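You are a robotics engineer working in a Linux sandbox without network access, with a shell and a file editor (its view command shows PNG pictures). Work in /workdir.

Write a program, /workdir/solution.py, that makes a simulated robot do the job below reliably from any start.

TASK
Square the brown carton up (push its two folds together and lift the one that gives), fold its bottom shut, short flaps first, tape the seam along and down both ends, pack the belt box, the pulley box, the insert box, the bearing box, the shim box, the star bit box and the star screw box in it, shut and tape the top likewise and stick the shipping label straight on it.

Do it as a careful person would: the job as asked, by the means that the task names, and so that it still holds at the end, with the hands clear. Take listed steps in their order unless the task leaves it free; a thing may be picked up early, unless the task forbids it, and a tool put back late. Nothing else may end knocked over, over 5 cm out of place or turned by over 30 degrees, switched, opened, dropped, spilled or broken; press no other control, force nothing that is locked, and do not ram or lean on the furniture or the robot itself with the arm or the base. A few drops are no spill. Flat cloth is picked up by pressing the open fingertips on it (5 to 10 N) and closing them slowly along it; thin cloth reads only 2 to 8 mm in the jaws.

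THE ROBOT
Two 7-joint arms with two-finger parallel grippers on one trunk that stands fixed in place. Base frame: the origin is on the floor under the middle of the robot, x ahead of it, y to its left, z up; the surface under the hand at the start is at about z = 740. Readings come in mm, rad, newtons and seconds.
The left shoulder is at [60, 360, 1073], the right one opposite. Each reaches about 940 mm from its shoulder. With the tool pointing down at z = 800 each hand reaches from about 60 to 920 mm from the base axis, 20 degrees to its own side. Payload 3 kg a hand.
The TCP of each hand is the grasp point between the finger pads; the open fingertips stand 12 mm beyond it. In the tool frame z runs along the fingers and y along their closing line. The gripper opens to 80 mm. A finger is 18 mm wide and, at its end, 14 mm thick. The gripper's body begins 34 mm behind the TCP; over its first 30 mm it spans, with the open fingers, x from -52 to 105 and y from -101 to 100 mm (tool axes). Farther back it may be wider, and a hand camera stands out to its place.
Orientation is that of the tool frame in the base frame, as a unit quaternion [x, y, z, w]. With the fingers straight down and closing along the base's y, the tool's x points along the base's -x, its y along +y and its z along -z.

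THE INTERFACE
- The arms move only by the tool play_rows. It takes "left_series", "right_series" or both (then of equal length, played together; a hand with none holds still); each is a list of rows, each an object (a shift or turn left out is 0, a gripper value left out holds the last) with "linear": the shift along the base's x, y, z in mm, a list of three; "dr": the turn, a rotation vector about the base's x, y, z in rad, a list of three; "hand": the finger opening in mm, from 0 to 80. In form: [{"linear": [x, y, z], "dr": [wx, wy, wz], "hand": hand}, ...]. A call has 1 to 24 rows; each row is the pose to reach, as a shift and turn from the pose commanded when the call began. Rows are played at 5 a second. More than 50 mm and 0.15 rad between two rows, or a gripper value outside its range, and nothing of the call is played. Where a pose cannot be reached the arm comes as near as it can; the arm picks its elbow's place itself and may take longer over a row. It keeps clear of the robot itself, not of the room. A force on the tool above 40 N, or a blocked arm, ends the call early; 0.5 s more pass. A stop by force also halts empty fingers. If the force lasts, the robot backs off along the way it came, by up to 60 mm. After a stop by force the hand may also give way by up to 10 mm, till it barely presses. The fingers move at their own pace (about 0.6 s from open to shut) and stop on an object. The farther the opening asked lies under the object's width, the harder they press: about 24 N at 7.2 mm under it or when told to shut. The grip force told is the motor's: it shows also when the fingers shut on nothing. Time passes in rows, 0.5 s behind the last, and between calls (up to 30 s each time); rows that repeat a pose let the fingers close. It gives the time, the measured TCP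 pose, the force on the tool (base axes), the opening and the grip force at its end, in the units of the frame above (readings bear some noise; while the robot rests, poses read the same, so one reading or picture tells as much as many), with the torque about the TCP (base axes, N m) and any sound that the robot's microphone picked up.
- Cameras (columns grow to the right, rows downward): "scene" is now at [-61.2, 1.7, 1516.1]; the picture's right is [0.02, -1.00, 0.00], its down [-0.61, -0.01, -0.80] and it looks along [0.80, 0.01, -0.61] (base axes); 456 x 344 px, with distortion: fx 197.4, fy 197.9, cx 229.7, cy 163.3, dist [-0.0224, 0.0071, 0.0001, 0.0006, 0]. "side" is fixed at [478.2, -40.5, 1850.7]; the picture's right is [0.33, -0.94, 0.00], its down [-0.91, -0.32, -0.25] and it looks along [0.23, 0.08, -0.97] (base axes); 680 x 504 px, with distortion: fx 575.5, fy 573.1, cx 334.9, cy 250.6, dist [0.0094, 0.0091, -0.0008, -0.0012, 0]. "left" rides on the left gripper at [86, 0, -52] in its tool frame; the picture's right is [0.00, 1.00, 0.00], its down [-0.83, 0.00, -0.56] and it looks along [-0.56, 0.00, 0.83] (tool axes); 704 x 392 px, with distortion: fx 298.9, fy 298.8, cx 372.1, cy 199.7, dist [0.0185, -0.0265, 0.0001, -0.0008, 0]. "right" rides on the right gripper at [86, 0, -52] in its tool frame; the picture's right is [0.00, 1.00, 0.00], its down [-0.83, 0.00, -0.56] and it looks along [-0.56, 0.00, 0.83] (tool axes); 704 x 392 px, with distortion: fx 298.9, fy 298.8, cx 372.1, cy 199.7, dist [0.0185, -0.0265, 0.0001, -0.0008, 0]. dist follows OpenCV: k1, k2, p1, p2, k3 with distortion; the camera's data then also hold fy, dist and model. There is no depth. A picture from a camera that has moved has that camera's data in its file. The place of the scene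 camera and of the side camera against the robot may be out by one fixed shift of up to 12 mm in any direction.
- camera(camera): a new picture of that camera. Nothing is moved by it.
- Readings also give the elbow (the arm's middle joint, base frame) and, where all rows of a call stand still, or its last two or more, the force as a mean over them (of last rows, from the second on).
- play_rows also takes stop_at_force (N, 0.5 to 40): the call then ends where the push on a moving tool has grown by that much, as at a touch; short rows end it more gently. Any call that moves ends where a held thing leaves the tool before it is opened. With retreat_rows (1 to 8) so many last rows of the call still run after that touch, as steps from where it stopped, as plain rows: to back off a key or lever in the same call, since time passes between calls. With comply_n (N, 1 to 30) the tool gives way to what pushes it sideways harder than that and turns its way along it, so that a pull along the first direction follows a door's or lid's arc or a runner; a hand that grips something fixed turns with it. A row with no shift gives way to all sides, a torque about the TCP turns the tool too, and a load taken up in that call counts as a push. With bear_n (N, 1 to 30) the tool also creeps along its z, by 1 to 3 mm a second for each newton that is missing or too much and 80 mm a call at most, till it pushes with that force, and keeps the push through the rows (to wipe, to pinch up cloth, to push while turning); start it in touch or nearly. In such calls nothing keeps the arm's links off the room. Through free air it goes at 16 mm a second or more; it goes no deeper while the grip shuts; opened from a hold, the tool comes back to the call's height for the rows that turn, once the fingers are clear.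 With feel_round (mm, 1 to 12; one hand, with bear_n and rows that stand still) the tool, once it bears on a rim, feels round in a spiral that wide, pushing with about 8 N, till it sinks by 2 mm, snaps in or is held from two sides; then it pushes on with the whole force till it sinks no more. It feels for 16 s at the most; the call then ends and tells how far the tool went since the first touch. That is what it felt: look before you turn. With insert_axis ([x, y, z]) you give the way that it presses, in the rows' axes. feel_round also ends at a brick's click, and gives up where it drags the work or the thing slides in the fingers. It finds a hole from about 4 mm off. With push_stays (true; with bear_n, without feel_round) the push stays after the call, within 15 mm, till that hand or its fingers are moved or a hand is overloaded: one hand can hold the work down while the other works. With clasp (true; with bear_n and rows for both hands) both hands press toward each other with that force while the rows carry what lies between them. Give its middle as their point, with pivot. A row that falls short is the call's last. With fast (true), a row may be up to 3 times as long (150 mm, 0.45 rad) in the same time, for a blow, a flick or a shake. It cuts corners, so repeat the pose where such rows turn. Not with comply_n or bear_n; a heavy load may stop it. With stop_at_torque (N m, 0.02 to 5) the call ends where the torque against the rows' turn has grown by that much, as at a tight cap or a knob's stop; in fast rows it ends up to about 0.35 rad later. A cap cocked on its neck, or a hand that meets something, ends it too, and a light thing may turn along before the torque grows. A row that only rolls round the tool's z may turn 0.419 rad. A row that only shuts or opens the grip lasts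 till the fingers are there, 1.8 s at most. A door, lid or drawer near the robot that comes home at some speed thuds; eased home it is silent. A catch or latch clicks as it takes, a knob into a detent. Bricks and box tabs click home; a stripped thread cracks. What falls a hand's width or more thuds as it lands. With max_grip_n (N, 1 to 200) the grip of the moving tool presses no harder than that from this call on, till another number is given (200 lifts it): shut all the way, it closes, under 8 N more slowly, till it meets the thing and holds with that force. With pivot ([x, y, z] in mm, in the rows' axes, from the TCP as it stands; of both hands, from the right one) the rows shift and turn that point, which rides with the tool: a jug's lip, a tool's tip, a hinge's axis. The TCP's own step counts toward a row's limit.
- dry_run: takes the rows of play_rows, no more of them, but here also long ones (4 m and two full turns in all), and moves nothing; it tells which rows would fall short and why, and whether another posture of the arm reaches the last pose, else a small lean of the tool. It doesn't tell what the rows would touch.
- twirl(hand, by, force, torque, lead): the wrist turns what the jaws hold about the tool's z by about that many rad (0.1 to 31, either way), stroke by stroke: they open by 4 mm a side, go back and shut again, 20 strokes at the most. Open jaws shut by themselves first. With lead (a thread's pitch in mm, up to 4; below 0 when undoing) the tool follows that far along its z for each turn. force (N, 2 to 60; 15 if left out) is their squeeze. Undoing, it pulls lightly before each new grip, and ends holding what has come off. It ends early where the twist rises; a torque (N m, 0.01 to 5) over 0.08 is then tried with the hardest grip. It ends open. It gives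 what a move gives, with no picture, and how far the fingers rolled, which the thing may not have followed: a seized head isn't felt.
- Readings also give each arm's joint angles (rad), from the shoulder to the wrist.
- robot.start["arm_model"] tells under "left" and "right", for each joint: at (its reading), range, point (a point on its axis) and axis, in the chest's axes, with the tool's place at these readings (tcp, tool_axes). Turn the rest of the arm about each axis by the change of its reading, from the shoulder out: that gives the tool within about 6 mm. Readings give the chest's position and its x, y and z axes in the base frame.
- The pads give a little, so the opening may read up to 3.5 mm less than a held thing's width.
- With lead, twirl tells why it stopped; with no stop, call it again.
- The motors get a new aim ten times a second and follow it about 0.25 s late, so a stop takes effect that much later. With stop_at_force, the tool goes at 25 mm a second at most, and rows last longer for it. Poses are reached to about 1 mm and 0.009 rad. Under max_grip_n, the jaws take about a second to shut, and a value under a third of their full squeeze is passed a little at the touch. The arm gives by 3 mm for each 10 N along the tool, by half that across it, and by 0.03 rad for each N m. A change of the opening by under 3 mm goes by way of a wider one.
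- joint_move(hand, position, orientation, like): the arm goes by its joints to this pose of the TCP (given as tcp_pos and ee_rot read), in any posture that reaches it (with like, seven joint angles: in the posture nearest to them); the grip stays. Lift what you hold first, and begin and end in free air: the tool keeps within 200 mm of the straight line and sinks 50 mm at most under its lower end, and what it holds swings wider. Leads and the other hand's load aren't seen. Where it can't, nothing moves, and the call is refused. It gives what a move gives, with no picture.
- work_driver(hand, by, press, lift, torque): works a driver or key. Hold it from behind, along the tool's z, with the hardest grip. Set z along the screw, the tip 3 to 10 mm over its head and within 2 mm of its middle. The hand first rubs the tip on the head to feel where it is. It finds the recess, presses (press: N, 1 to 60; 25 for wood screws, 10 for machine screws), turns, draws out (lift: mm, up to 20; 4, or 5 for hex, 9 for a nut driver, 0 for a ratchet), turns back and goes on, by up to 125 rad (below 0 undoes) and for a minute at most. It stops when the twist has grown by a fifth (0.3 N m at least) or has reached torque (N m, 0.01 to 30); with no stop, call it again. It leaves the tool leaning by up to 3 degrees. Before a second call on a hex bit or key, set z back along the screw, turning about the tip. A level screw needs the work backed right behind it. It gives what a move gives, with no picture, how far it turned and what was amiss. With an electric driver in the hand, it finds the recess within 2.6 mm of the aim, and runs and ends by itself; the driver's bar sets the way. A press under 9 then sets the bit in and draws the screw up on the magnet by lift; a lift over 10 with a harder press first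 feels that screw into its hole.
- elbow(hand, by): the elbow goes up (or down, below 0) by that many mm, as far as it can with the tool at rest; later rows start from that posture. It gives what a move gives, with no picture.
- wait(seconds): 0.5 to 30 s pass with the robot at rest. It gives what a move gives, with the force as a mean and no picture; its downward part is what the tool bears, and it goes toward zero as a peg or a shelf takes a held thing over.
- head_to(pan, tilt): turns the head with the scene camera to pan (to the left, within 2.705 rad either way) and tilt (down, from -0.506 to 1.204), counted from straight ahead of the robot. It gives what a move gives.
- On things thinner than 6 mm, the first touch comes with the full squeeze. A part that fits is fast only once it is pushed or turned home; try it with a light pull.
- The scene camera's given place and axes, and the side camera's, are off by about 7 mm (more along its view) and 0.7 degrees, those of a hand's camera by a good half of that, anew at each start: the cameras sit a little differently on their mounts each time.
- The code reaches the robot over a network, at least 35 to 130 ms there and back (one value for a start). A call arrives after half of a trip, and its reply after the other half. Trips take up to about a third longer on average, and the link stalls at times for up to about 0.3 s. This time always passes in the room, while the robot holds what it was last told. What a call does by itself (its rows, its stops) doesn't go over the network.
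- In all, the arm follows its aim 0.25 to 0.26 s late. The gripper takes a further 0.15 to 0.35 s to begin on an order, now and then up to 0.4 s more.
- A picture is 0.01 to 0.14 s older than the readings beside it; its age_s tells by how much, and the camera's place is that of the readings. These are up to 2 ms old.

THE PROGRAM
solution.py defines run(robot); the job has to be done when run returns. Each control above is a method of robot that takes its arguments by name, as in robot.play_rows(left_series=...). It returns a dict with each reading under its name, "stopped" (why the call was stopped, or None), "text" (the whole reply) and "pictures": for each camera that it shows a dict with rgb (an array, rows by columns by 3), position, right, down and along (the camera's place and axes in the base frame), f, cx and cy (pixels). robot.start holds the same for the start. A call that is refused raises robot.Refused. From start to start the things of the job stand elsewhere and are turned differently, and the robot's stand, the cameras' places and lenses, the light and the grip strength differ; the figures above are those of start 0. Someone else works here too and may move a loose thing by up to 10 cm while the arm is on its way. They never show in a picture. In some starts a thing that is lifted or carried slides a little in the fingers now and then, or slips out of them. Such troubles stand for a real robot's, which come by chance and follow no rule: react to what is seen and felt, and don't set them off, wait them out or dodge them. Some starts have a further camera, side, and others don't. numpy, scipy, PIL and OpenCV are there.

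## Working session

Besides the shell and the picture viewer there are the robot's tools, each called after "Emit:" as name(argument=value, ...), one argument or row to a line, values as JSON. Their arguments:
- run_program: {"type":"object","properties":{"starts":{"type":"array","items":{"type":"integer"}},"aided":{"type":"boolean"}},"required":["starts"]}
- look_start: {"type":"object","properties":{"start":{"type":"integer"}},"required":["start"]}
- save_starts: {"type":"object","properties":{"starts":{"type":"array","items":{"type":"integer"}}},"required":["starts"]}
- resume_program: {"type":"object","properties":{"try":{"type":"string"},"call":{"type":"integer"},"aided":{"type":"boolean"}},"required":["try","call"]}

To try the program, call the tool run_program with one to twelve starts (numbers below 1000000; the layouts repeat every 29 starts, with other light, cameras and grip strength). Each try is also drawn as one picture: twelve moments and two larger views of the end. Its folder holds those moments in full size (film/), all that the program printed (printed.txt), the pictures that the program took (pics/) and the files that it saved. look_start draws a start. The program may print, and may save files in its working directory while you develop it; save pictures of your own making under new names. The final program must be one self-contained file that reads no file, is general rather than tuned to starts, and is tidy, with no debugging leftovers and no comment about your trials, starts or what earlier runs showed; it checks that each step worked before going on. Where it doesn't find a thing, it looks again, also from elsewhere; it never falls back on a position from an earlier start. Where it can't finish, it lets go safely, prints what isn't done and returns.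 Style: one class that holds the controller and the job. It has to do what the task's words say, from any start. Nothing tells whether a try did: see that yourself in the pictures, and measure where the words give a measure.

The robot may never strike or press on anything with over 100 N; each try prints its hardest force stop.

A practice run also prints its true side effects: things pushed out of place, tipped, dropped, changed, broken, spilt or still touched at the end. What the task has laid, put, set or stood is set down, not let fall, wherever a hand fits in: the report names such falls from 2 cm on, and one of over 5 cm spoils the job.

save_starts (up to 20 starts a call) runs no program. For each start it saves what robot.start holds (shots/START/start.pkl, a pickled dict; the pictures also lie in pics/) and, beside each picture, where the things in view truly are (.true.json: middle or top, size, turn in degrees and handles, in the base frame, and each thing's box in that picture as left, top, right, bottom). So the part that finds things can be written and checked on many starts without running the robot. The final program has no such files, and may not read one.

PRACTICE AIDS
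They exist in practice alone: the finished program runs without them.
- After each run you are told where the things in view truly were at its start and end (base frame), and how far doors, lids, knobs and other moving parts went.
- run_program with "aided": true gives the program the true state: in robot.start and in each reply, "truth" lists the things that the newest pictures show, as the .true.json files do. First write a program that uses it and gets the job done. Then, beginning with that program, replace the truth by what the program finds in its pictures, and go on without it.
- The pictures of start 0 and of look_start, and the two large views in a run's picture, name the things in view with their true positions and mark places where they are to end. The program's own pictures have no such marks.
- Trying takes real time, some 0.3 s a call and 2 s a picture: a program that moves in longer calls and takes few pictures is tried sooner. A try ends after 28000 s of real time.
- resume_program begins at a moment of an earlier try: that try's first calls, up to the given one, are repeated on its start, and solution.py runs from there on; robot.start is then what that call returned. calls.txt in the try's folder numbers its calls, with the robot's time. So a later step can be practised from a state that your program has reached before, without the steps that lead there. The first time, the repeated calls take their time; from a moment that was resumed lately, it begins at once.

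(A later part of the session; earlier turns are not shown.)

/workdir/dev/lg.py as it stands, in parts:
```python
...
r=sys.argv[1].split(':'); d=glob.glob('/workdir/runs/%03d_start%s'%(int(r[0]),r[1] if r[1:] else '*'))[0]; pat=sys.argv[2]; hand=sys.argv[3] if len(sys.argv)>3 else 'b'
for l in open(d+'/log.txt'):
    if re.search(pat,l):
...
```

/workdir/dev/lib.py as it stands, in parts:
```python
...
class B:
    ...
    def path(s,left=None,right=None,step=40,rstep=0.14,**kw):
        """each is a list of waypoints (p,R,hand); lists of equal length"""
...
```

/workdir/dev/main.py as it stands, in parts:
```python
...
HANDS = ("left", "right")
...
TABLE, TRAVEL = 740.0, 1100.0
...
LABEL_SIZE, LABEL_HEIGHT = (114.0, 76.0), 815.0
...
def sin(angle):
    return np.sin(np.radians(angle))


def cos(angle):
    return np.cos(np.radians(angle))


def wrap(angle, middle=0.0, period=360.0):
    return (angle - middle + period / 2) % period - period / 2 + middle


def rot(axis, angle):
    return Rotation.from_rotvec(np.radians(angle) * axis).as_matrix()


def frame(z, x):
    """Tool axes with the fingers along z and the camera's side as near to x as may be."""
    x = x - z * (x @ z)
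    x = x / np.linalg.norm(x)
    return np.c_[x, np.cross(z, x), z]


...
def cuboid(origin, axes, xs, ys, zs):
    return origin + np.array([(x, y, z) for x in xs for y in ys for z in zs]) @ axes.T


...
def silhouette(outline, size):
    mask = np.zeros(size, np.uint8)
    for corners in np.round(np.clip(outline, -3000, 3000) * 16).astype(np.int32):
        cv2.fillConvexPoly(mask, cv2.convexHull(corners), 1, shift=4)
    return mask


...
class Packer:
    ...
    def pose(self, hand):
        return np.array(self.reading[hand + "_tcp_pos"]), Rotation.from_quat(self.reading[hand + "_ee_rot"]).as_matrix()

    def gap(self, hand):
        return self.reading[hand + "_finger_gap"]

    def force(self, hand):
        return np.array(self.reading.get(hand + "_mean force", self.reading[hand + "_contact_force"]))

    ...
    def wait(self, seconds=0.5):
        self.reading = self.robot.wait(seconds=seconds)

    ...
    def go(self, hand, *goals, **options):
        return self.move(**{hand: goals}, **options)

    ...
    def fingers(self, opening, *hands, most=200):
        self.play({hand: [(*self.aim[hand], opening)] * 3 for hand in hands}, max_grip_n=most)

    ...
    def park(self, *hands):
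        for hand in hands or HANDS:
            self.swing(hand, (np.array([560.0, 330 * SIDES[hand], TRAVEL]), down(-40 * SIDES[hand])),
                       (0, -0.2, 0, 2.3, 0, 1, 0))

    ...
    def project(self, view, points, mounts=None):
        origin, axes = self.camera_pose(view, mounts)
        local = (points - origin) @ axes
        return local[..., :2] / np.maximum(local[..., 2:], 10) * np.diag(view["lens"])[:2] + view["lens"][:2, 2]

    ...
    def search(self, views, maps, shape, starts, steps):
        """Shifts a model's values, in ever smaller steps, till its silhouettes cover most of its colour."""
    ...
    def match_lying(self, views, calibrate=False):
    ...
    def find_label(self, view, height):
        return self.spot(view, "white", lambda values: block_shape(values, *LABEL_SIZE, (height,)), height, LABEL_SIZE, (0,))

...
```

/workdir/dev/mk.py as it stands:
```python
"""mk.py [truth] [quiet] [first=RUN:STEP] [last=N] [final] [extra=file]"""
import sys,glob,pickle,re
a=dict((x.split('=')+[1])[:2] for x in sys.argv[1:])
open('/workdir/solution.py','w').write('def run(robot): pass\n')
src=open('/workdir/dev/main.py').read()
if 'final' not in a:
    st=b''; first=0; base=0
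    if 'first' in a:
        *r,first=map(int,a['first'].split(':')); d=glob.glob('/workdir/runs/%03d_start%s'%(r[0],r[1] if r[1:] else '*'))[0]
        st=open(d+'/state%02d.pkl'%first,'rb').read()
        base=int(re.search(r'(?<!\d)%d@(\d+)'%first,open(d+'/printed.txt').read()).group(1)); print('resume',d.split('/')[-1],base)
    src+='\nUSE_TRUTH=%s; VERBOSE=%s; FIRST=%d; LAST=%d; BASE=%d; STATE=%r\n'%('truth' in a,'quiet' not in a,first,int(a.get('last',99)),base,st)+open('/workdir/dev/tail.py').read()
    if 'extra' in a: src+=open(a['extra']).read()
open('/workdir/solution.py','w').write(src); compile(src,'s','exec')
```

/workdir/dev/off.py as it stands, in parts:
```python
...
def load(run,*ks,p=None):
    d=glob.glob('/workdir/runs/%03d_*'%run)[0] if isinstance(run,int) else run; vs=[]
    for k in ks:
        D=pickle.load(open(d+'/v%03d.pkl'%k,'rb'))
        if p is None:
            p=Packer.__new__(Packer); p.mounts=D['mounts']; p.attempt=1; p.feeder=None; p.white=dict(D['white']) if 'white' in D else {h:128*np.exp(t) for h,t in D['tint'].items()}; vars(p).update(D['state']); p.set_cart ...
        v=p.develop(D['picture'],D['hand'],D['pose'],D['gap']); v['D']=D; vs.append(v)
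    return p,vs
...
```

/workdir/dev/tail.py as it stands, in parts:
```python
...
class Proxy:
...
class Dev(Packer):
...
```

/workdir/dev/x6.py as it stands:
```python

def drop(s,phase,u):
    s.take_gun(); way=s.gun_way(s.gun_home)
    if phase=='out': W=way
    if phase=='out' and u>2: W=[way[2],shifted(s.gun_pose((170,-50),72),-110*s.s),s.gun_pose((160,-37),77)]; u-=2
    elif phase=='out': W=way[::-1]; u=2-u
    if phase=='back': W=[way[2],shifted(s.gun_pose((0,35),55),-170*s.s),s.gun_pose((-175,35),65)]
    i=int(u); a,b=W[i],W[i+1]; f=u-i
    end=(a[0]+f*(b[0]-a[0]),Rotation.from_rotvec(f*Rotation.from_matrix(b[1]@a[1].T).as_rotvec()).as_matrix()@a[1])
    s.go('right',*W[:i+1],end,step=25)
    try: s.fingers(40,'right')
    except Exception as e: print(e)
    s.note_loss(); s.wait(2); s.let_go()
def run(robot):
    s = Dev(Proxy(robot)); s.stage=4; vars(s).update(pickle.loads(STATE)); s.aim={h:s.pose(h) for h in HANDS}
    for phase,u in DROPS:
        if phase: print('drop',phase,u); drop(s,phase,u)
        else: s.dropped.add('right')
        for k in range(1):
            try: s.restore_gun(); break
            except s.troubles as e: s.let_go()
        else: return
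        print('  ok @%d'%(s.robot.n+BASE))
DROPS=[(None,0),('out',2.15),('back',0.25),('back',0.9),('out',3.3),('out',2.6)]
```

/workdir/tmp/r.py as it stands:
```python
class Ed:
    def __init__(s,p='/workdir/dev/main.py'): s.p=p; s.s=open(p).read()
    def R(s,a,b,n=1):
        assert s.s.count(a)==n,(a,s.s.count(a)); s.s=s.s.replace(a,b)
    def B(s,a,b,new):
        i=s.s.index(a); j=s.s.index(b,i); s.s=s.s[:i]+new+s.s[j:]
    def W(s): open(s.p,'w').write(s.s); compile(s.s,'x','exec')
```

View /workdir/tmp/m.png

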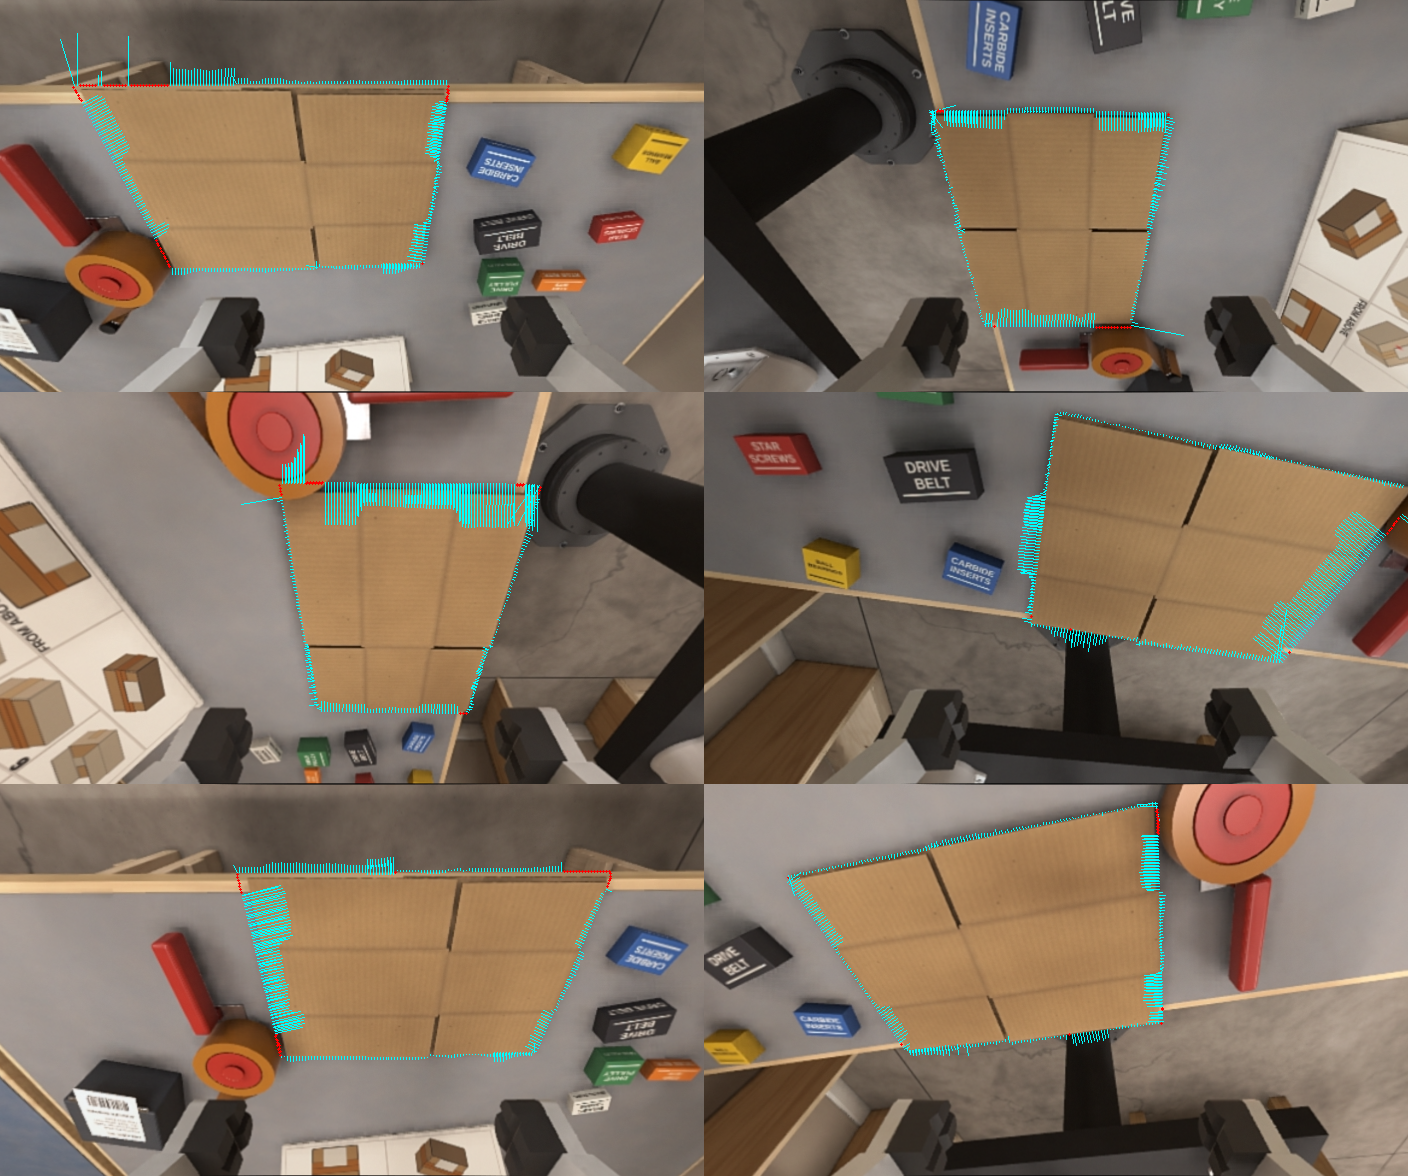

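```bash
cd /workdir; nproc; cat > tmp/t.py <<'E'
import sys,re,os; os.environ['OMP_NUM_THREADS']='1'; sys.path.insert(0,'dev')
from off import *
from multiprocessing import Pool
LAB={0:(810,-419),1:(852,-417),2:(885,-400),3:(757,-399),4:(724,-432)}
CAR={0:(679,139),1:(668,97),2:(670,127),3:(653,141),4:(711,90)}
def one(d):
    st=int(d.split('start')[1])%29; t=open(d+'/log.txt').read()
    if '== 17' not in t: return ''
    k=int(re.search(r'shipping label v(\d+)',t[t.index('== 17'):]).group(1)); o=d[5:]+' L%d '%min(st,5)
    for mode in (0,1):
        p,vs=load(d,*range(1,7)); p.mounts=np.zeros((2,6)); p.lying=None
        if mode:
            for v in vs:
                rim=np.array([cuboid(0,np.eye(3),(530,550),(y,y+100),(TABLE-25,TABLE)) for y in range(-500,500,100)])
                v['free']=v['free']*(1-silhouette(p.project(v,rim),v['free'].shape))
        m=p.match_lying(vs,True); mounts=p.mounts; ly=p.lying
        p,(v,)=load(d,k); p.mounts=mounts; pl=p.find_label(v,LABEL_HEIGHT)
        o+=' | carton %5.1f %5.1f m%.2f label %5.1f %5.1f'%(*(ly[:2]-CAR.get(st,(725,130))),m,*(pl[:2]-LAB.get(st,(845,-380))))
    return o
with Pool(4) as P:
    for o in P.map(one,sorted(glob.glob('runs/114_*')+glob.glob('runs/111_start1[12][0-9]'))):
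        if o: print(o)
E
time python3 tmp/t.py
```

```text
2
111_start117 L1  | carton  -2.8  -1.2 m0.62 label  -3.4   3.8 | carton   0.6  -1.0 m0.79 label   1.2   0.3
111_start118 L2  | carton  -0.8  -0.5 m0.75 label  -0.5   0.2 | carton  -0.6  -0.4 m0.78 label  -0.3   0.2
111_start119 L3  | carton   0.1   0.1 m0.71 label   0.3   1.2 | carton   0.1   0.3 m0.74 label  -0.1   1.2
111_start120 L4  | carton   0.7  -0.2 m0.72 label   0.2   1.6 | carton   0.7  -0.2 m0.72 label   0.2   1.6
114_start145 L0  | carton  -1.0  -0.5 m0.73 label   1.4  -0.0 | carton  -0.5  -0.2 m0.82 label   1.6   0.3
114_start147 L2  | carton  -0.4  -0.3 m0.74 label   0.3   0.9 | carton  -0.2  -0.1 m0.78 label   0.5   1.0
114_start148 L3  | carton   0.1   0.3 m0.71 label   0.7   1.8 | carton   0.2   0.6 m0.73 label   0.0   1.6
114_start149 L4  | carton  -0.3  -1.2 m0.74 label  -0.2   0.2 | carton  -0.3  -1.1 m0.74 label  -0.2   0.2
114_start174 L0  | carton  -1.2   0.0 m0.72 label   1.0   0.6 | carton  -0.7   0.2 m0.81 label   1.0   0.7
114_start175 L1  | carton  -3.1  -1.0 m0.62 label  -2.9   3.4 | carton   0.3  -1.1 m0.77 label   0.8  -0.1
114_start176 L2  | carton  -1.0  -0.4 m0.73 label  -0.8   0.5 | carton  -0.7  -0.1 m0.78 label  -0.5   0.6
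114_start177 L3  | carton   0.1  -0.6 m0.71 label   0.5   1.1 | carton   0.2  -0.4 m0.75 label   0.6   1.2
114_start178 L4  | carton  -0.4  -1.2 m0.77 label  -0.6   0.6 | carton  -0.3  -1.0 m0.77 label  -0.5   0.7
114_start18 L5  | carton   0.0   0.4 m0.79 label   0.5   0.9 | carton   0.0   0.4 m0.79 label   0.5   0.9
114_start19 L5  | carton  -0.7   0.5 m0.79 label   0.5   0.6 | carton  -0.7   0.5 m0.79 label   0.5   0.6
real	0m7.995s
user	0m14.184s
sys	0m0.564s
```

```bash
cd /workdir; cat > tmp/e.py <<'E'
from r import Ed
e=Ed()
e.R("TABLE, TRAVEL = 740.0, 1100.0","TABLE, TABLE_EDGE, TRAVEL = 740.0, 540.0, 1100.0")
e.R('''    def match_lying(self, views, calibrate=False):
        maps''','''    def match_lying(self, views, calibrate=False):
        """Fits the lying carton to these views, leaving out the table's wooden rim, which has its colour."""
        rim = np.array([cuboid(TABLE_EDGE * X + TABLE * Z, np.eye(3), (-10, 10), (y, y + 100), (-25, 0))
                        for y in range(-500, 500, 100)])
        views = [{**view, "free": view["free"] * (1 - silhouette(self.project(view, rim), view["free"].shape))} for view in views]
        maps''')
e.R("(points[..., 0] > 540)","(points[..., 0] > TABLE_EDGE)")
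e.R("landing[0] - 540","landing[0] - TABLE_EDGE")
e.R('''        views = [{**view, "free": view["free"] * (1 - silhouette(self.project(view, rim), view["free"].shape))} for view in views]
''','''        for view in views:
            view["free"] *= 1 - silhouette(self.project(view, rim), view["free"].shape)
''')
e.W()
E
PYTHONPATH=tmp python3 tmp/e.py; sed -n '603,615p' runs/115_start146/calls.txt | cut -c1-150; cat > dev/x9.py <<'E'

def snap(s,tag):
    s.wait()
    for h in HANDS:
        P=s.robot.camera(camera=h)['pictures'][h]; cv2.imwrite('%s_%s.png'%(tag,h),P['rgb'][:,:,::-1])
    print(tag,'gap',s.gap('right'),s.force('right'))
def run(robot):
    s = Dev(Proxy(robot)); vars(s).update(pickle.loads(STATE)); s.aim={h:s.pose(h) for h in HANDS}; s.attempt=0
    x,y,yaw=848.1,-412.5,164.0
    ahead = rot(Z, wrap(yaw, 0, 180)) @ X; finger = ahead * cos(42) - Z * sin(42)
    def pinch(share, back=0, height=0):
        lead = share * (8 * ahead - 6 * Z) - back * ahead + height * Z
        return np.array([x, y, LABEL_HEIGHT + 1]) - 19 * ahead - 33 * finger + lead, frame(finger, np.cross(ahead, Z))
    s.aim['right']=pinch(1)
    snap(s,'a0')
    for i,(share, opening) in enumerate(((1, 54), (0.75, 40), (0.5, 27), (0.25, 14), (0, 6))):
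        s.go("right", (*pinch(share), opening)); print(opening,s.force('right'))
        P=s.robot.camera(camera='right')['pictures']['right']; cv2.imwrite('p%d.png'%i,P['rgb'][:,:,::-1])
    s.fingers(0,'right'); snap(s,'a1')
    s.go("right", pinch(0, 50, 85), step=8); snap(s,'a2')
    s.go("right", (np.array([660.0, -250, 1000]), pinch(0)[1])); snap(s,'a3')
    s.fingers(30,'right'); snap(s,'a4'); s.fingers(0,'right'); snap(s,'a5')
E
python3 dev/mk.py quiet first=115:146:17 extra=dev/x9.py
```

```text
603 1139.9 s joint_move
604 1141.1 s play_rows
605 1144.3 s play_rows
606 1146.5 s play_rows
607 1147.9 s play_rows
608 1149.2 s play_rows
609 1150.5 s play_rows
610 1151.8 s play_rows
611 1153.1 s play_rows
612 1154.7 s play_rows
613 1157.8 s play_rows
614 1159.8 s play_rows
615 1162.8 s play_rows
resume 115_start146 574
```

Emit:
resume_program(
  try="115_start146",
  call=606,
)

```text
start 146: the program ran to its end; ended at 1173 s after 33 calls; force stops 0; side effects: pk label is still touched; picture: runs/116_start146/film.png
truly, at the start (base frame, mm): brown carton middle [668.0, 97.0, 742.0], turned -91.0 degrees; belt box middle [726.0, 313.0, 754.0], turned -77.0 degrees; brown carton inside top [623.0, 98.0, 823.0], turned -91.0 degrees; pulley box middle [816.0, 326.0, 755.0], turned -87.0 degrees; insert box middle [619.0, 280.0, 751.0], turned -105.0 degrees; bearing box middle [601.0, 445.0, 754.0], turned -100.0 degrees; shim box middle [912.0, 330.0, 750.0], turned -75.0 degrees; star bit box middle [831.0, 425.0, 750.0], turned -91.0 degrees; star screw box middle [720.0, 464.0, 751.0], turned -80.0 degrees; shipping label middle [852.0, -417.0, 815.0], turned -106.0 degrees; brown carton back bottom flap middle [575.0, -62.0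, 751.0], turned to 0.0 degrees (shut 90.0, open 0.0); brown carton back wall middle [666.0, -63.0, 751.0], turned to 178.0 degrees (shut 90.0, open 0.0); brown carton front bottom flap middle [576.0, 98.0, 742.0], turned to 0.0 degrees (shut 90.0, open 0.0); brown carton left bottom flap middle [581.0, 128.0, 748.0], turned to 0.0 degrees (shut 90.0, open 0.0); brown carton back top flap middle [758.0, -63.0, 751.0], turned to 0.0 degrees (shut 90.0, open 0.0); brown carton left wall middle [668.0, 127.0, 748.0], turned to 2.0 degrees (shut 90.0, open 0.0)
truly, at the end (base frame, mm): brown carton middle [649.0, -88.0, 792.0], turned 170.0 degrees; pulley box middle [667.0, 39.0, 758.0], turned -9.0 degrees; bearing box middle [668.0, 36.0, 787.0], turned -99.0 degrees; star bit box middle [666.0, 32.0, 811.0], turned -99.0 degrees; shipping label middle [693.0, -261.0, 954.0], turned -106.0 degrees; brown carton back top flap middle [670.0, 33.0, 843.0], turned to 90.1 degrees (shut 90.0, open 0.0); brown carton front top flap middle [656.0, -48.0, 843.0], turned to 90.1 degrees (shut 90.0, open 0.0); red tape gun middle [750.0, -236.0, 769.0], turned 1.0 degrees; brown carton right top flap middle [593.0, 5.0, 839.0], turned to 89.8 degrees (shut 90.0, open 0.0); brown carton back wall middle [677.0, 73.0, 792.0], turned to 90.1 degrees (shut 90.0, open 0.0); brown carton left top flap middle [733.0, -19.0, 839.0], turned to 89.8 degrees (shut 90.0, open 0.0); brown carton left wall middle [773.0, -26.0, 792.0], turned to 89.9 degrees (shut 90.0, open 0.0); brown carton front bottom flap middle [656.0, -48.0, 742.0], turned to 90.0 degrees (shut 90.0, open 0.0); brown carton right wall middle [553.0, 12.0, 792.0], turned to 89.9 degrees (shut 90.0, open 0.0); brown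 carton back bottom flap middle [670.0, 33.0, 742.0], turned to 90.0 degrees (shut 90.0, open 0.0); brown carton left bottom flap middle [733.0, -19.0, 745.0], turned to 89.7 degrees (shut 90.0, open 0.0)
truly, parts that move: brown carton back bottom flap turns from 90 (shut) to 0 (open) degrees: 0 at the start, 0 to 90 on the way, 90 at the end; brown carton back wall turns from 90 (shut) to 0 (open) degrees: 178 at the start, 90.1 to 178 on the way, 90.1 at the end; brown carton front bottom flap turns from 90 (shut) to 0 (open) degrees: 0 at the start, 0 to 90 on the way, 90 at the end; brown carton left bottom flap turns from 90 (shut) to 0 (open) degrees: 0 at the start, 0 to 89.7 on the way, 89.7 at the end; brown carton back top flap turns from 90 (shut) to 0 (open) degrees: 0 at the start, 0 to 90.3 on the way, 90.1 at the end; brown carton left wall turns from 90 (shut) to 0 (open) degrees: 2 at the start, 2 to 89.9 on the way, 89.9 at the end; brown carton front top flap turns from 90 (shut) to 0 (open) degrees: 51.4 at the start, 51.2 to 90.3 on the way, 90.1 at the end; brown carton right top flap turns from 90 (shut) to 0 (open) degrees: 87.2 at the start, 87.2 to 90 on the way, 89.8 at the end
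a0 gap 61.8 [ 0.  -0.1  0.2]
54 [-0.1 -0.3 -0.1]
40 [-6.2  0.4  0.1]
27 [-2.4  1.3  0.7]
14 [-0.4 -0.4  0. ]
6 [-0.2  0.3  0.2]
a1 gap 0.1 [ 1.5 -1.   3.7]
a2 gap 0.1 [ 0.1 -0.2  0.1]
a3 gap 0.1 [-0.3 -0.1  0. ]
a4 gap 29.9 [-0.3  0.2  0.1]
a5 gap 0.2 [ 0.  -0.1  0.2]
```

```bash
cd /workdir; python3 - <<'E'
import cv2,numpy as np
d='runs/116_start146/'
ims=[cv2.imread(d+f+'.png')[60:392,130:610] for f in ('a0_right','p0','p1','p2','p3','a1_right','a2_right','a3_right','a4_right')]
cv2.imwrite('tmp/m.png',np.vstack([np.hstack(ims[i:i+3]) for i in (0,3,6)]))
E
```

```text
(no output)
```

View /workdir/tmp/m.png

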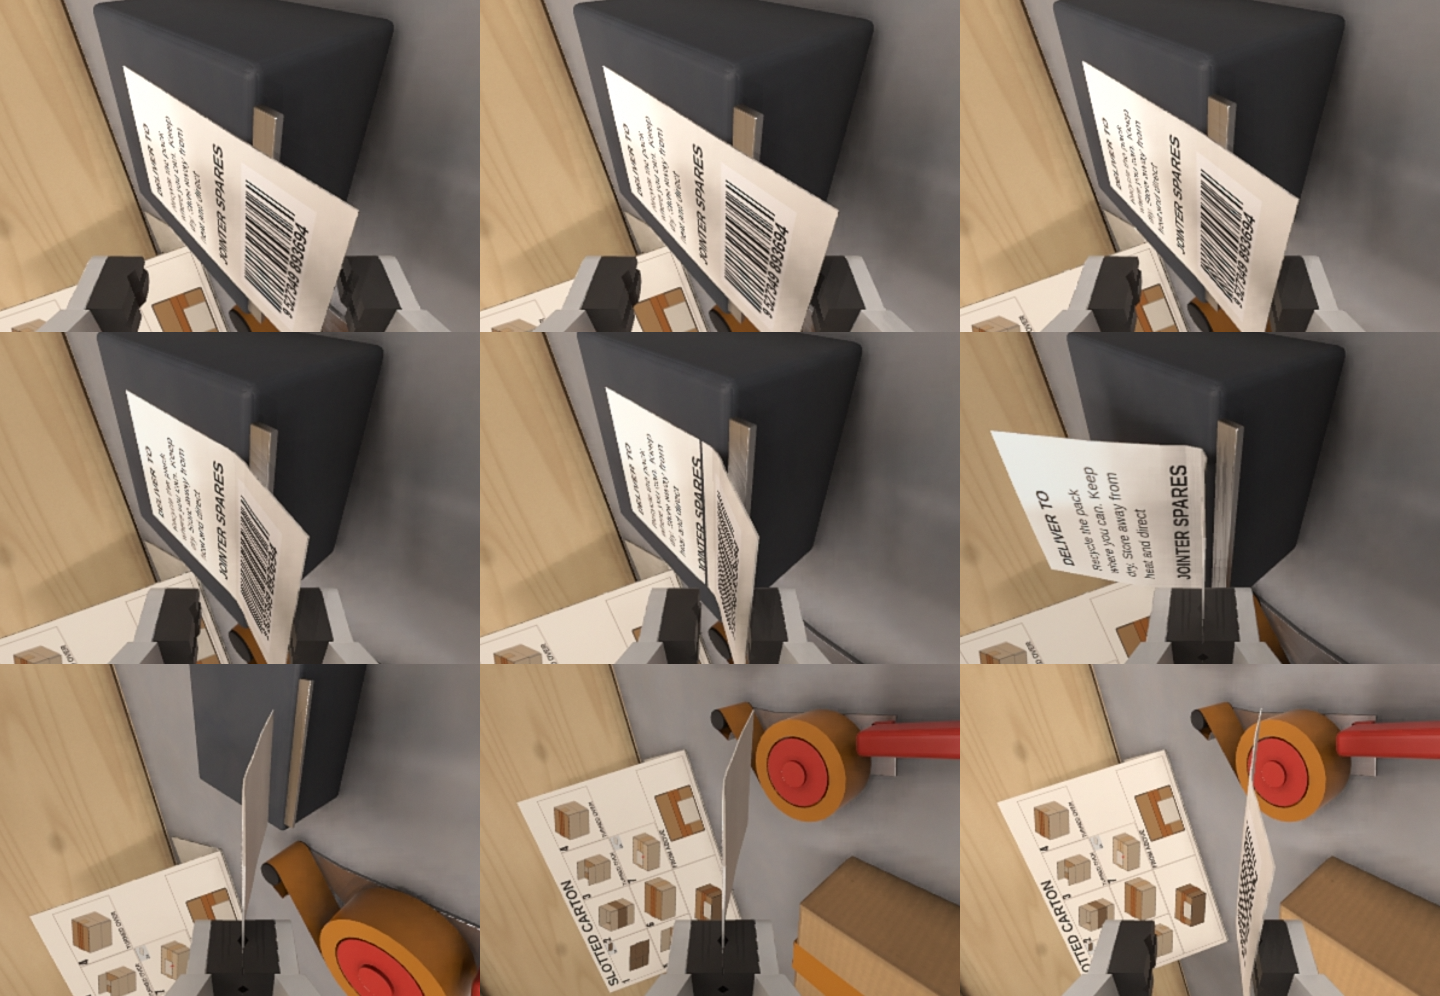

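```bash
cd /workdir; sed -i "s/x,y,yaw=848.1,-412.5,164.0/x,y,yaw=848.1-2.9,-412.5+0.8,164.0/; s/    s.aim\['right'\]=pinch(1)/    s.go('right',pinch(1))/" dev/x9.py; python3 dev/mk.py quiet first=115:146:17 extra=dev/x9.py; cat > tmp/s.py <<'E'
import cv2,numpy as np,glob,sys
d=sorted(glob.glob('runs/1*_start*'))[-1]+'/'
fs=sys.argv[1:] or ('a0_right','p0','p1','p2','p3','a1_right','a2_right','a3_right','a5_right')
ims=[cv2.resize(cv2.imread(d+f+'.png')[60:392,130:610],None,fx=.8,fy=.8) for f in fs]
cv2.imwrite('tmp/m.png',np.vstack([np.hstack(ims[i:i+3]) for i in range(0,len(ims),3)]))
E
```

```text
resume 115_start146 574
```

Emit:
resume_program(
  try="115_start146",
  call=606,
)

```text
start 146: the program ran to its end; ended at 1172 s after 34 calls; force stops 0; side effects: none; picture: runs/117_start146/film.png
truly, at the start (base frame, mm): brown carton middle [668.0, 97.0, 742.0], turned -91.0 degrees; belt box middle [726.0, 313.0, 754.0], turned -77.0 degrees; brown carton inside top [623.0, 98.0, 823.0], turned -91.0 degrees; pulley box middle [816.0, 326.0, 755.0], turned -87.0 degrees; insert box middle [619.0, 280.0, 751.0], turned -105.0 degrees; bearing box middle [601.0, 445.0, 754.0], turned -100.0 degrees; shim box middle [912.0, 330.0, 750.0], turned -75.0 degrees; star bit box middle [831.0, 425.0, 750.0], turned -91.0 degrees; star screw box middle [720.0, 464.0, 751.0], turned -80.0 degrees; shipping label middle [852.0, -417.0, 815.0], turned -106.0 degrees; brown carton back bottom flap middle [575.0, -62.0, 751.0], turned to 0.0 degrees (shut 90.0, open 0.0); brown carton back wall middle [666.0, -63.0, 751.0], turned to 178.0 degrees (shut 90.0, open 0.0); brown carton front bottom flap middle [576.0, 98.0, 742.0], turned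 to 0.0 degrees (shut 90.0, open 0.0); brown carton left bottom flap middle [581.0, 128.0, 748.0], turned to 0.0 degrees (shut 90.0, open 0.0); brown carton back top flap middle [758.0, -63.0, 751.0], turned to 0.0 degrees (shut 90.0, open 0.0); brown carton left wall middle [668.0, 127.0, 748.0], turned to 2.0 degrees (shut 90.0, open 0.0)
truly, at the end (base frame, mm): brown carton middle [649.0, -88.0, 792.0], turned 170.0 degrees; shipping label middle [660.0, -256.0, 938.0], turned -105.0 degrees; brown carton back top flap middle [670.0, 33.0, 843.0], turned to 90.1 degrees (shut 90.0, open 0.0); brown carton front top flap middle [656.0, -48.0, 843.0], turned to 90.1 degrees (shut 90.0, open 0.0); red tape gun middle [750.0, -236.0, 769.0], turned 1.0 degrees; brown carton right top flap middle [593.0, 5.0, 839.0], turned to 89.8 degrees (shut 90.0, open 0.0); brown carton back wall middle [677.0, 73.0, 792.0], turned to 90.1 degrees (shut 90.0, open 0.0); brown carton left top flap middle [733.0, -19.0, 839.0], turned to 89.8 degrees (shut 90.0, open 0.0); brown carton left wall middle [773.0, -26.0, 792.0], turned to 89.9 degrees (shut 90.0, open 0.0); brown carton front bottom flap middle [656.0, -48.0, 742.0], turned to 90.0 degrees (shut 90.0, open 0.0); brown carton right wall middle [553.0, 12.0, 792.0], turned to 89.9 degrees (shut 90.0, open 0.0); label feeder middle [877.0, -424.0, 777.0], turned -106.0 degrees
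truly, parts that move: brown carton back bottom flap turns from 90 (shut) to 0 (open) degrees: 0 at the start, 0 to 0 on the way, 0 at the end; brown carton back wall turns from 90 (shut) to 0 (open) degrees: 178 at the start, 90.1 to 178 on the way, 90.1 at the end; brown carton front bottom flap turns from 90 (shut) to 0 (open) degrees: 0 at the start, 0 to 90 on the way, 90 at the end; brown carton left bottom flap turns from 90 (shut) to 0 (open) degrees: 0 at the start, 0 to 0 on the way, 0 at the end; brown carton back top flap turns from 90 (shut) to 0 (open) degrees: 0 at the start, 0 to 90.1 on the way, 90.1 at the end; brown carton left wall turns from 90 (shut) to 0 (open) degrees: 2 at the start, 2 to 89.9 on the way, 89.9 at the end; brown carton right top flap turns from 90 (shut) to 0 (open) degrees: 89.8 at the start, 89.8 to 89.8 on the way, 89.8 at the end; brown carton left top flap turns from 90 (shut) to 0 (open) degrees: 89.8 at the start, 89.8 to 89.8 on the way, 89.8 at the end
a0 gap 61.8 [-0.1 -0.   0.2]
54 [-0.  -0.2 -0.2]
40 [-2.6 -0.4  0.7]
27 [ 0.4 -0.4 -0.4]
14 [ 0.2 -0.2 -0.3]
6 [-0.2 -0.2 -0.4]
a1 gap 0.4 [2.5 0.  3.5]
a2 gap 0.4 [ 0.1 -0.1  0. ]
a3 gap 0.4 [0.1 0.  0.2]
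a4 gap 30.2 [ 0.  -0.1  0.2]
a5 gap 0.0 [-0.1 -0.   0.1]
```

```bash
cd /workdir; python3 tmp/s.py
```

```text
(no output)
```

View /workdir/tmp/m.png

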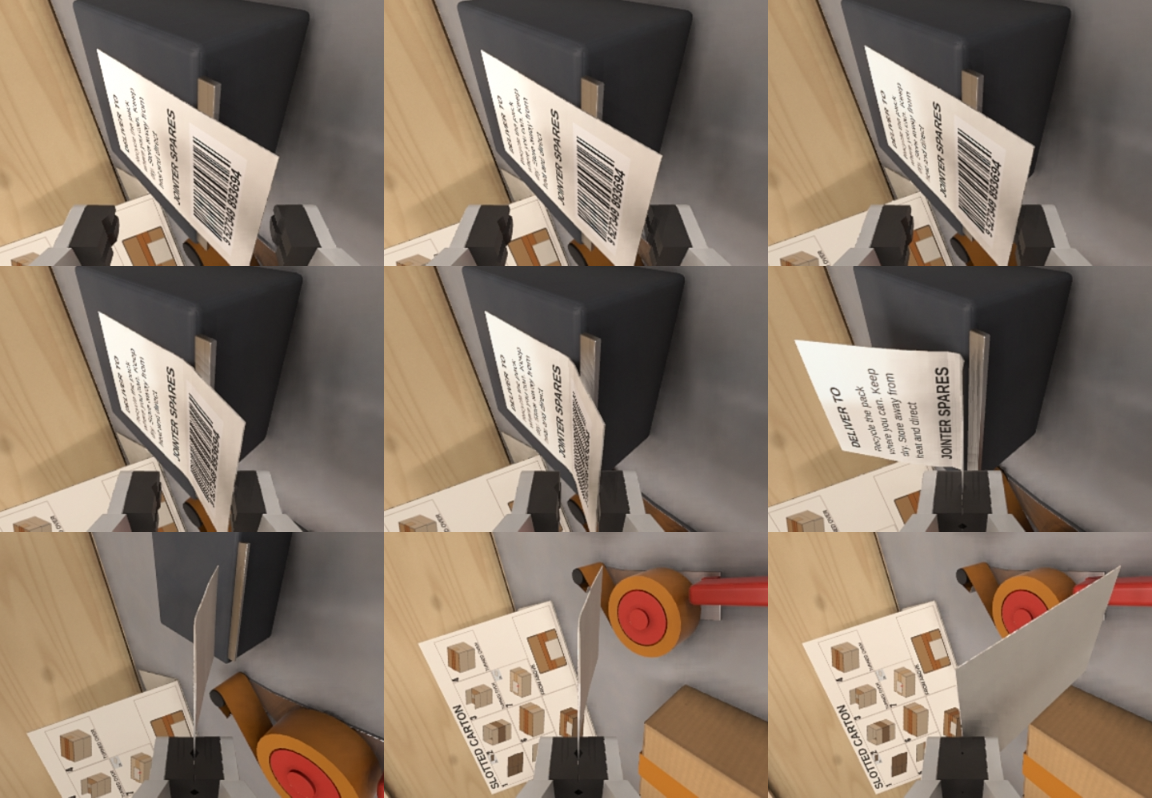

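```bash
cd /workdir; sed -i "s/x,y,yaw=848.1-2.9,-412.5+0.8,164.0/x,y,yaw=848.1,-412.5,164.0/; s/lead = share \* (8 \* ahead - 6 \* Z)/lead = 8 * share ** 2 * ahead - 6 * share * Z/; s/    s.fingers(30,'right').*/    s.watch(); s.lay_label(); s.attempt=1; s.stick_label(); print(s.label_on_carton())/" dev/x9.py; sed -i "s/s.watch(); s.lay_label/s.lay_label/" dev/x9.py; python3 dev/mk.py quiet first=115:146:17 extra=dev/x9.py
```

```text
resume 115_start146 574
```

Emit:
resume_program(
  try="115_start146",
  call=606,
)

```text
start 146: the program ran to its end; ended at 1238 s after 79 calls; force stops 0; side effects: none; picture: runs/118_start146/film.png
truly, at the start (base frame, mm): brown carton middle [668.0, 97.0, 742.0], turned -91.0 degrees; belt box middle [726.0, 313.0, 754.0], turned -77.0 degrees; brown carton inside top [623.0, 98.0, 823.0], turned -91.0 degrees; pulley box middle [816.0, 326.0, 755.0], turned -87.0 degrees; insert box middle [619.0, 280.0, 751.0], turned -105.0 degrees; bearing box middle [601.0, 445.0, 754.0], turned -100.0 degrees; shim box middle [912.0, 330.0, 750.0], turned -75.0 degrees; star bit box middle [831.0, 425.0, 750.0], turned -91.0 degrees; star screw box middle [720.0, 464.0, 751.0], turned -80.0 degrees; shipping label middle [852.0, -417.0, 815.0], turned -106.0 degrees; brown carton back bottom flap middle [575.0, -62.0, 751.0], turned to 0.0 degrees (shut 90.0, open 0.0); brown carton back wall middle [666.0, -63.0, 751.0], turned to 178.0 degrees (shut 90.0, open 0.0); brown carton front bottom flap middle [576.0, 98.0, 742.0], turned to 0.0 degrees (shut 90.0, open 0.0); brown carton left bottom flap middle [581.0, 128.0, 748.0], turned to 0.0 degrees (shut 90.0, open 0.0); brown carton back top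 flap middle [758.0, -63.0, 751.0], turned to 0.0 degrees (shut 90.0, open 0.0); brown carton left wall middle [668.0, 127.0, 748.0], turned to 2.0 degrees (shut 90.0, open 0.0)
truly, at the end (base frame, mm): brown carton middle [649.0, -88.0, 792.0], turned 170.0 degrees; shipping label middle [614.0, -41.0, 845.0], turned -100.0 degrees; brown carton back top flap middle [670.0, 33.0, 843.0], turned to 89.8 degrees (shut 90.0, open 0.0); brown carton front top flap middle [656.0, -48.0, 843.0], turned to 90.1 degrees (shut 90.0, open 0.0); brown carton right top flap middle [593.0, 5.0, 839.0], turned to 89.8 degrees (shut 90.0, open 0.0); brown carton back wall middle [677.0, 73.0, 792.0], turned to 90.1 degrees (shut 90.0, open 0.0); brown carton left top flap middle [733.0, -20.0, 839.0], turned to 89.8 degrees (shut 90.0, open 0.0); brown carton right wall middle [553.0, 12.0, 792.0], turned to 89.9 degrees (shut 90.0, open 0.0); brown carton left wall middle [773.0, -26.0, 792.0], turned to 89.9 degrees (shut 90.0, open 0.0); red tape gun middle [750.0, -236.0, 769.0], turned 1.0 degrees
truly, parts that move: brown carton back bottom flap turns from 90 (shut) to 0 (open) degrees: 0 at the start, 0 to 0 on the way, 0 at the end; brown carton back wall turns from 90 (shut) to 0 (open) degrees: 178 at the start, 90.1 to 178 on the way, 90.1 at the end; brown carton front bottom flap turns from 90 (shut) to 0 (open) degrees: 0 at the start, 0 to 90 on the way, 90 at the end; brown carton left bottom flap turns from 90 (shut) to 0 (open) degrees: 0 at the start, 0 to 0 on the way, 0 at the end; brown carton back top flap turns from 90 (shut) to 0 (open) degrees: 0 at the start, 0 to 90.1 on the way, 89.8 at the end; brown carton left wall turns from 90 (shut) to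 0 (open) degrees: 2 at the start, 2 to 89.9 on the way, 89.9 at the end; brown carton right top flap turns from 90 (shut) to 0 (open) degrees: 89.8 at the start, 89.8 to 89.8 on the way, 89.8 at the end; brown carton left top flap turns from 90 (shut) to 0 (open) degrees: 89.8 at the start, 89.8 to 89.8 on the way, 89.8 at the end
a0 gap 61.8 [0.2 0.  0.4]
54 [ 0.1 -0.  -0.1]
40 [-1.2  0.   0.1]
27 [ 0.   0.1 -0.4]
14 [-0.3  0.5 -0.2]
6 [ 0.2  0.4 -1.2]
a1 gap 0.6 [3.8 0.7 4.2]
a2 gap 0.6 [ 0.1  0.2 -0.1]
a3 gap 0.6 [ 0.2  0.  -0. ]
(np.float64(-41.28884631119551), np.float64(-42.257075362614955), np.float64(-0.14786571436292206))
```

```bash
cd /workdir; sed -i "s/x,y,yaw=848.1,-412.5,164.0/x,y,yaw=852.5,-416.5,164.0/" dev/x9.py; python3 dev/mk.py quiet first=115:146:17 extra=dev/x9.py
```

```text
resume 115_start146 574
```

Emit:
resume_program(
  try="115_start146",
  call=606,
)

```text
start 146: the program ran to its end; ended at 1237 s after 77 calls; force stops 0; side effects: none; picture: runs/119_start146/film.png
truly, at the start (base frame, mm): brown carton middle [668.0, 97.0, 742.0], turned -91.0 degrees; belt box middle [726.0, 313.0, 754.0], turned -77.0 degrees; brown carton inside top [623.0, 98.0, 823.0], turned -91.0 degrees; pulley box middle [816.0, 326.0, 755.0], turned -87.0 degrees; insert box middle [619.0, 280.0, 751.0], turned -105.0 degrees; bearing box middle [601.0, 445.0, 754.0], turned -100.0 degrees; shim box middle [912.0, 330.0, 750.0], turned -75.0 degrees; star bit box middle [831.0, 425.0, 750.0], turned -91.0 degrees; star screw box middle [720.0, 464.0, 751.0], turned -80.0 degrees; shipping label middle [852.0, -417.0, 815.0], turned -106.0 degrees; brown carton back bottom flap middle [575.0, -62.0, 751.0], turned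 to 0.0 degrees (shut 90.0, open 0.0); brown carton back wall middle [666.0, -63.0, 751.0], turned to 178.0 degrees (shut 90.0, open 0.0); brown carton front bottom flap middle [576.0, 98.0, 742.0], turned to 0.0 degrees (shut 90.0, open 0.0); brown carton left bottom flap middle [581.0, 128.0, 748.0], turned to 0.0 degrees (shut 90.0, open 0.0); brown carton back top flap middle [758.0, -63.0, 751.0], turned to 0.0 degrees (shut 90.0, open 0.0); brown carton left wall middle [668.0, 127.0, 748.0], turned to 2.0 degrees (shut 90.0, open 0.0)
truly, at the end (base frame, mm): brown carton middle [649.0, -88.0, 792.0], turned 170.0 degrees; shipping label middle [603.0, -36.0, 845.0], turned -100.0 degrees; brown carton front top flap middle [656.0, -48.0, 843.0], turned to 90.1 degrees (shut 90.0, open 0.0); brown carton back top flap middle [670.0, 33.0, 843.0], turned to 89.8 degrees (shut 90.0, open 0.0); brown carton right top flap middle [593.0, 5.0, 839.0], turned to 89.8 degrees (shut 90.0, open 0.0); brown carton back wall middle [677.0, 73.0, 792.0], turned to 90.1 degrees (shut 90.0, open 0.0); brown carton left top flap middle [733.0, -20.0, 839.0], turned to 89.8 degrees (shut 90.0, open 0.0); brown carton right wall middle [553.0, 12.0, 792.0], turned to 89.9 degrees (shut 90.0, open 0.0); brown carton left wall middle [773.0, -26.0, 792.0], turned to 89.9 degrees (shut 90.0, open 0.0); red tape gun middle [750.0, -236.0, 769.0], turned 1.0 degrees
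truly, parts that move: brown carton back bottom flap turns from 90 (shut) to 0 (open) degrees: 0 at the start, 0 to 0 on the way, 0 at the end; brown carton back wall turns from 90 (shut) to 0 (open) degrees: 178 at the start, 90.1 to 178 on the way, 90.1 at the end; brown carton front bottom flap turns from 90 (shut) to 0 (open) degrees: 0 at the start, 0 to 90 on the way, 90 at the end; brown carton left bottom flap turns from 90 (shut) to 0 (open) degrees: 0 at the start, 0 to 0 on the way, 0 at the end; brown carton back top flap turns from 90 (shut) to 0 (open) degrees: 0 at the start, 0 to 90.1 on the way, 89.8 at the end; brown carton left wall turns from 90 (shut) to 0 (open) degrees: 2 at the start, 2 to 89.9 on the way, 89.9 at the end; brown carton right top flap turns from 90 (shut) to 0 (open) degrees: 89.8 at the start, 89.8 to 89.8 on the way, 89.8 at the end; brown carton left top flap turns from 90 (shut) to 0 (open) degrees: 89.8 at the start, 89.8 to 89.8 on the way, 89.8 at the end
a0 gap 61.8 [0.2 0.  0.4]
54 [-1.   0.2 -0.2]
40 [-1.1 -0.1 -0.7]
27 [ 0.1 -0.3 -0.1]
14 [ 0.9 -0.1  0.6]
6 [-1.  -0.3  0. ]
a1 gap 0.5 [-0.6 -0.1  0.2]
a2 gap 0.5 [ 0.1  0.2 -0.1]
a3 gap 0.5 [ 0.2  0.  -0. ]
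(np.float64(-51.99764505053377), np.float64(-38.86178948403099), np.float64(-0.36516549493524053))
```

```bash
cd /workdir; cat > tmp/e.py <<'E'
from r import Ed
e=Ed()
e.R("lead = share * (8 * ahead - 6 * Z) - back * ahead + height * Z","lead = (8 * share ** 2 - back) * ahead + (height - 6 * share) * Z")
e.R("The hand backs off as it shuts, so that the lower finger lifts the end instead of pushing it along.","The hand backs off as it shuts, so that the lower finger follows the end's arc instead of pushing it along.")
e.W()
E
PYTHONPATH=tmp python3 tmp/e.py; python3 - <<'E'
s=open('/workdir/dev/x6.py').read()
s=s.replace("for k in range(1):","for k in range(3):").replace("s.stage=4;","s.stage=4; s.attempt=0;").replace("else: return\n","else: print('GIVE UP'); return\n")
s=s[:s.index('DROPS=[(None')]+"DROPS=[('out',1.6),('out',2.3),('back',0.3),('out',2.55),('back',0.75),('out',2.8),('back',1.3),('out',3.0)]\n"
s=s.replace("    for phase,u in DROPS:","    s.park()\n    for phase,u in DROPS:")
open('/workdir/dev/x6.py','w').write(s)
E
python3 dev/mk.py quiet first=114:149:17 extra=dev/x6.py
```

```text
resume 114_start149 502
```

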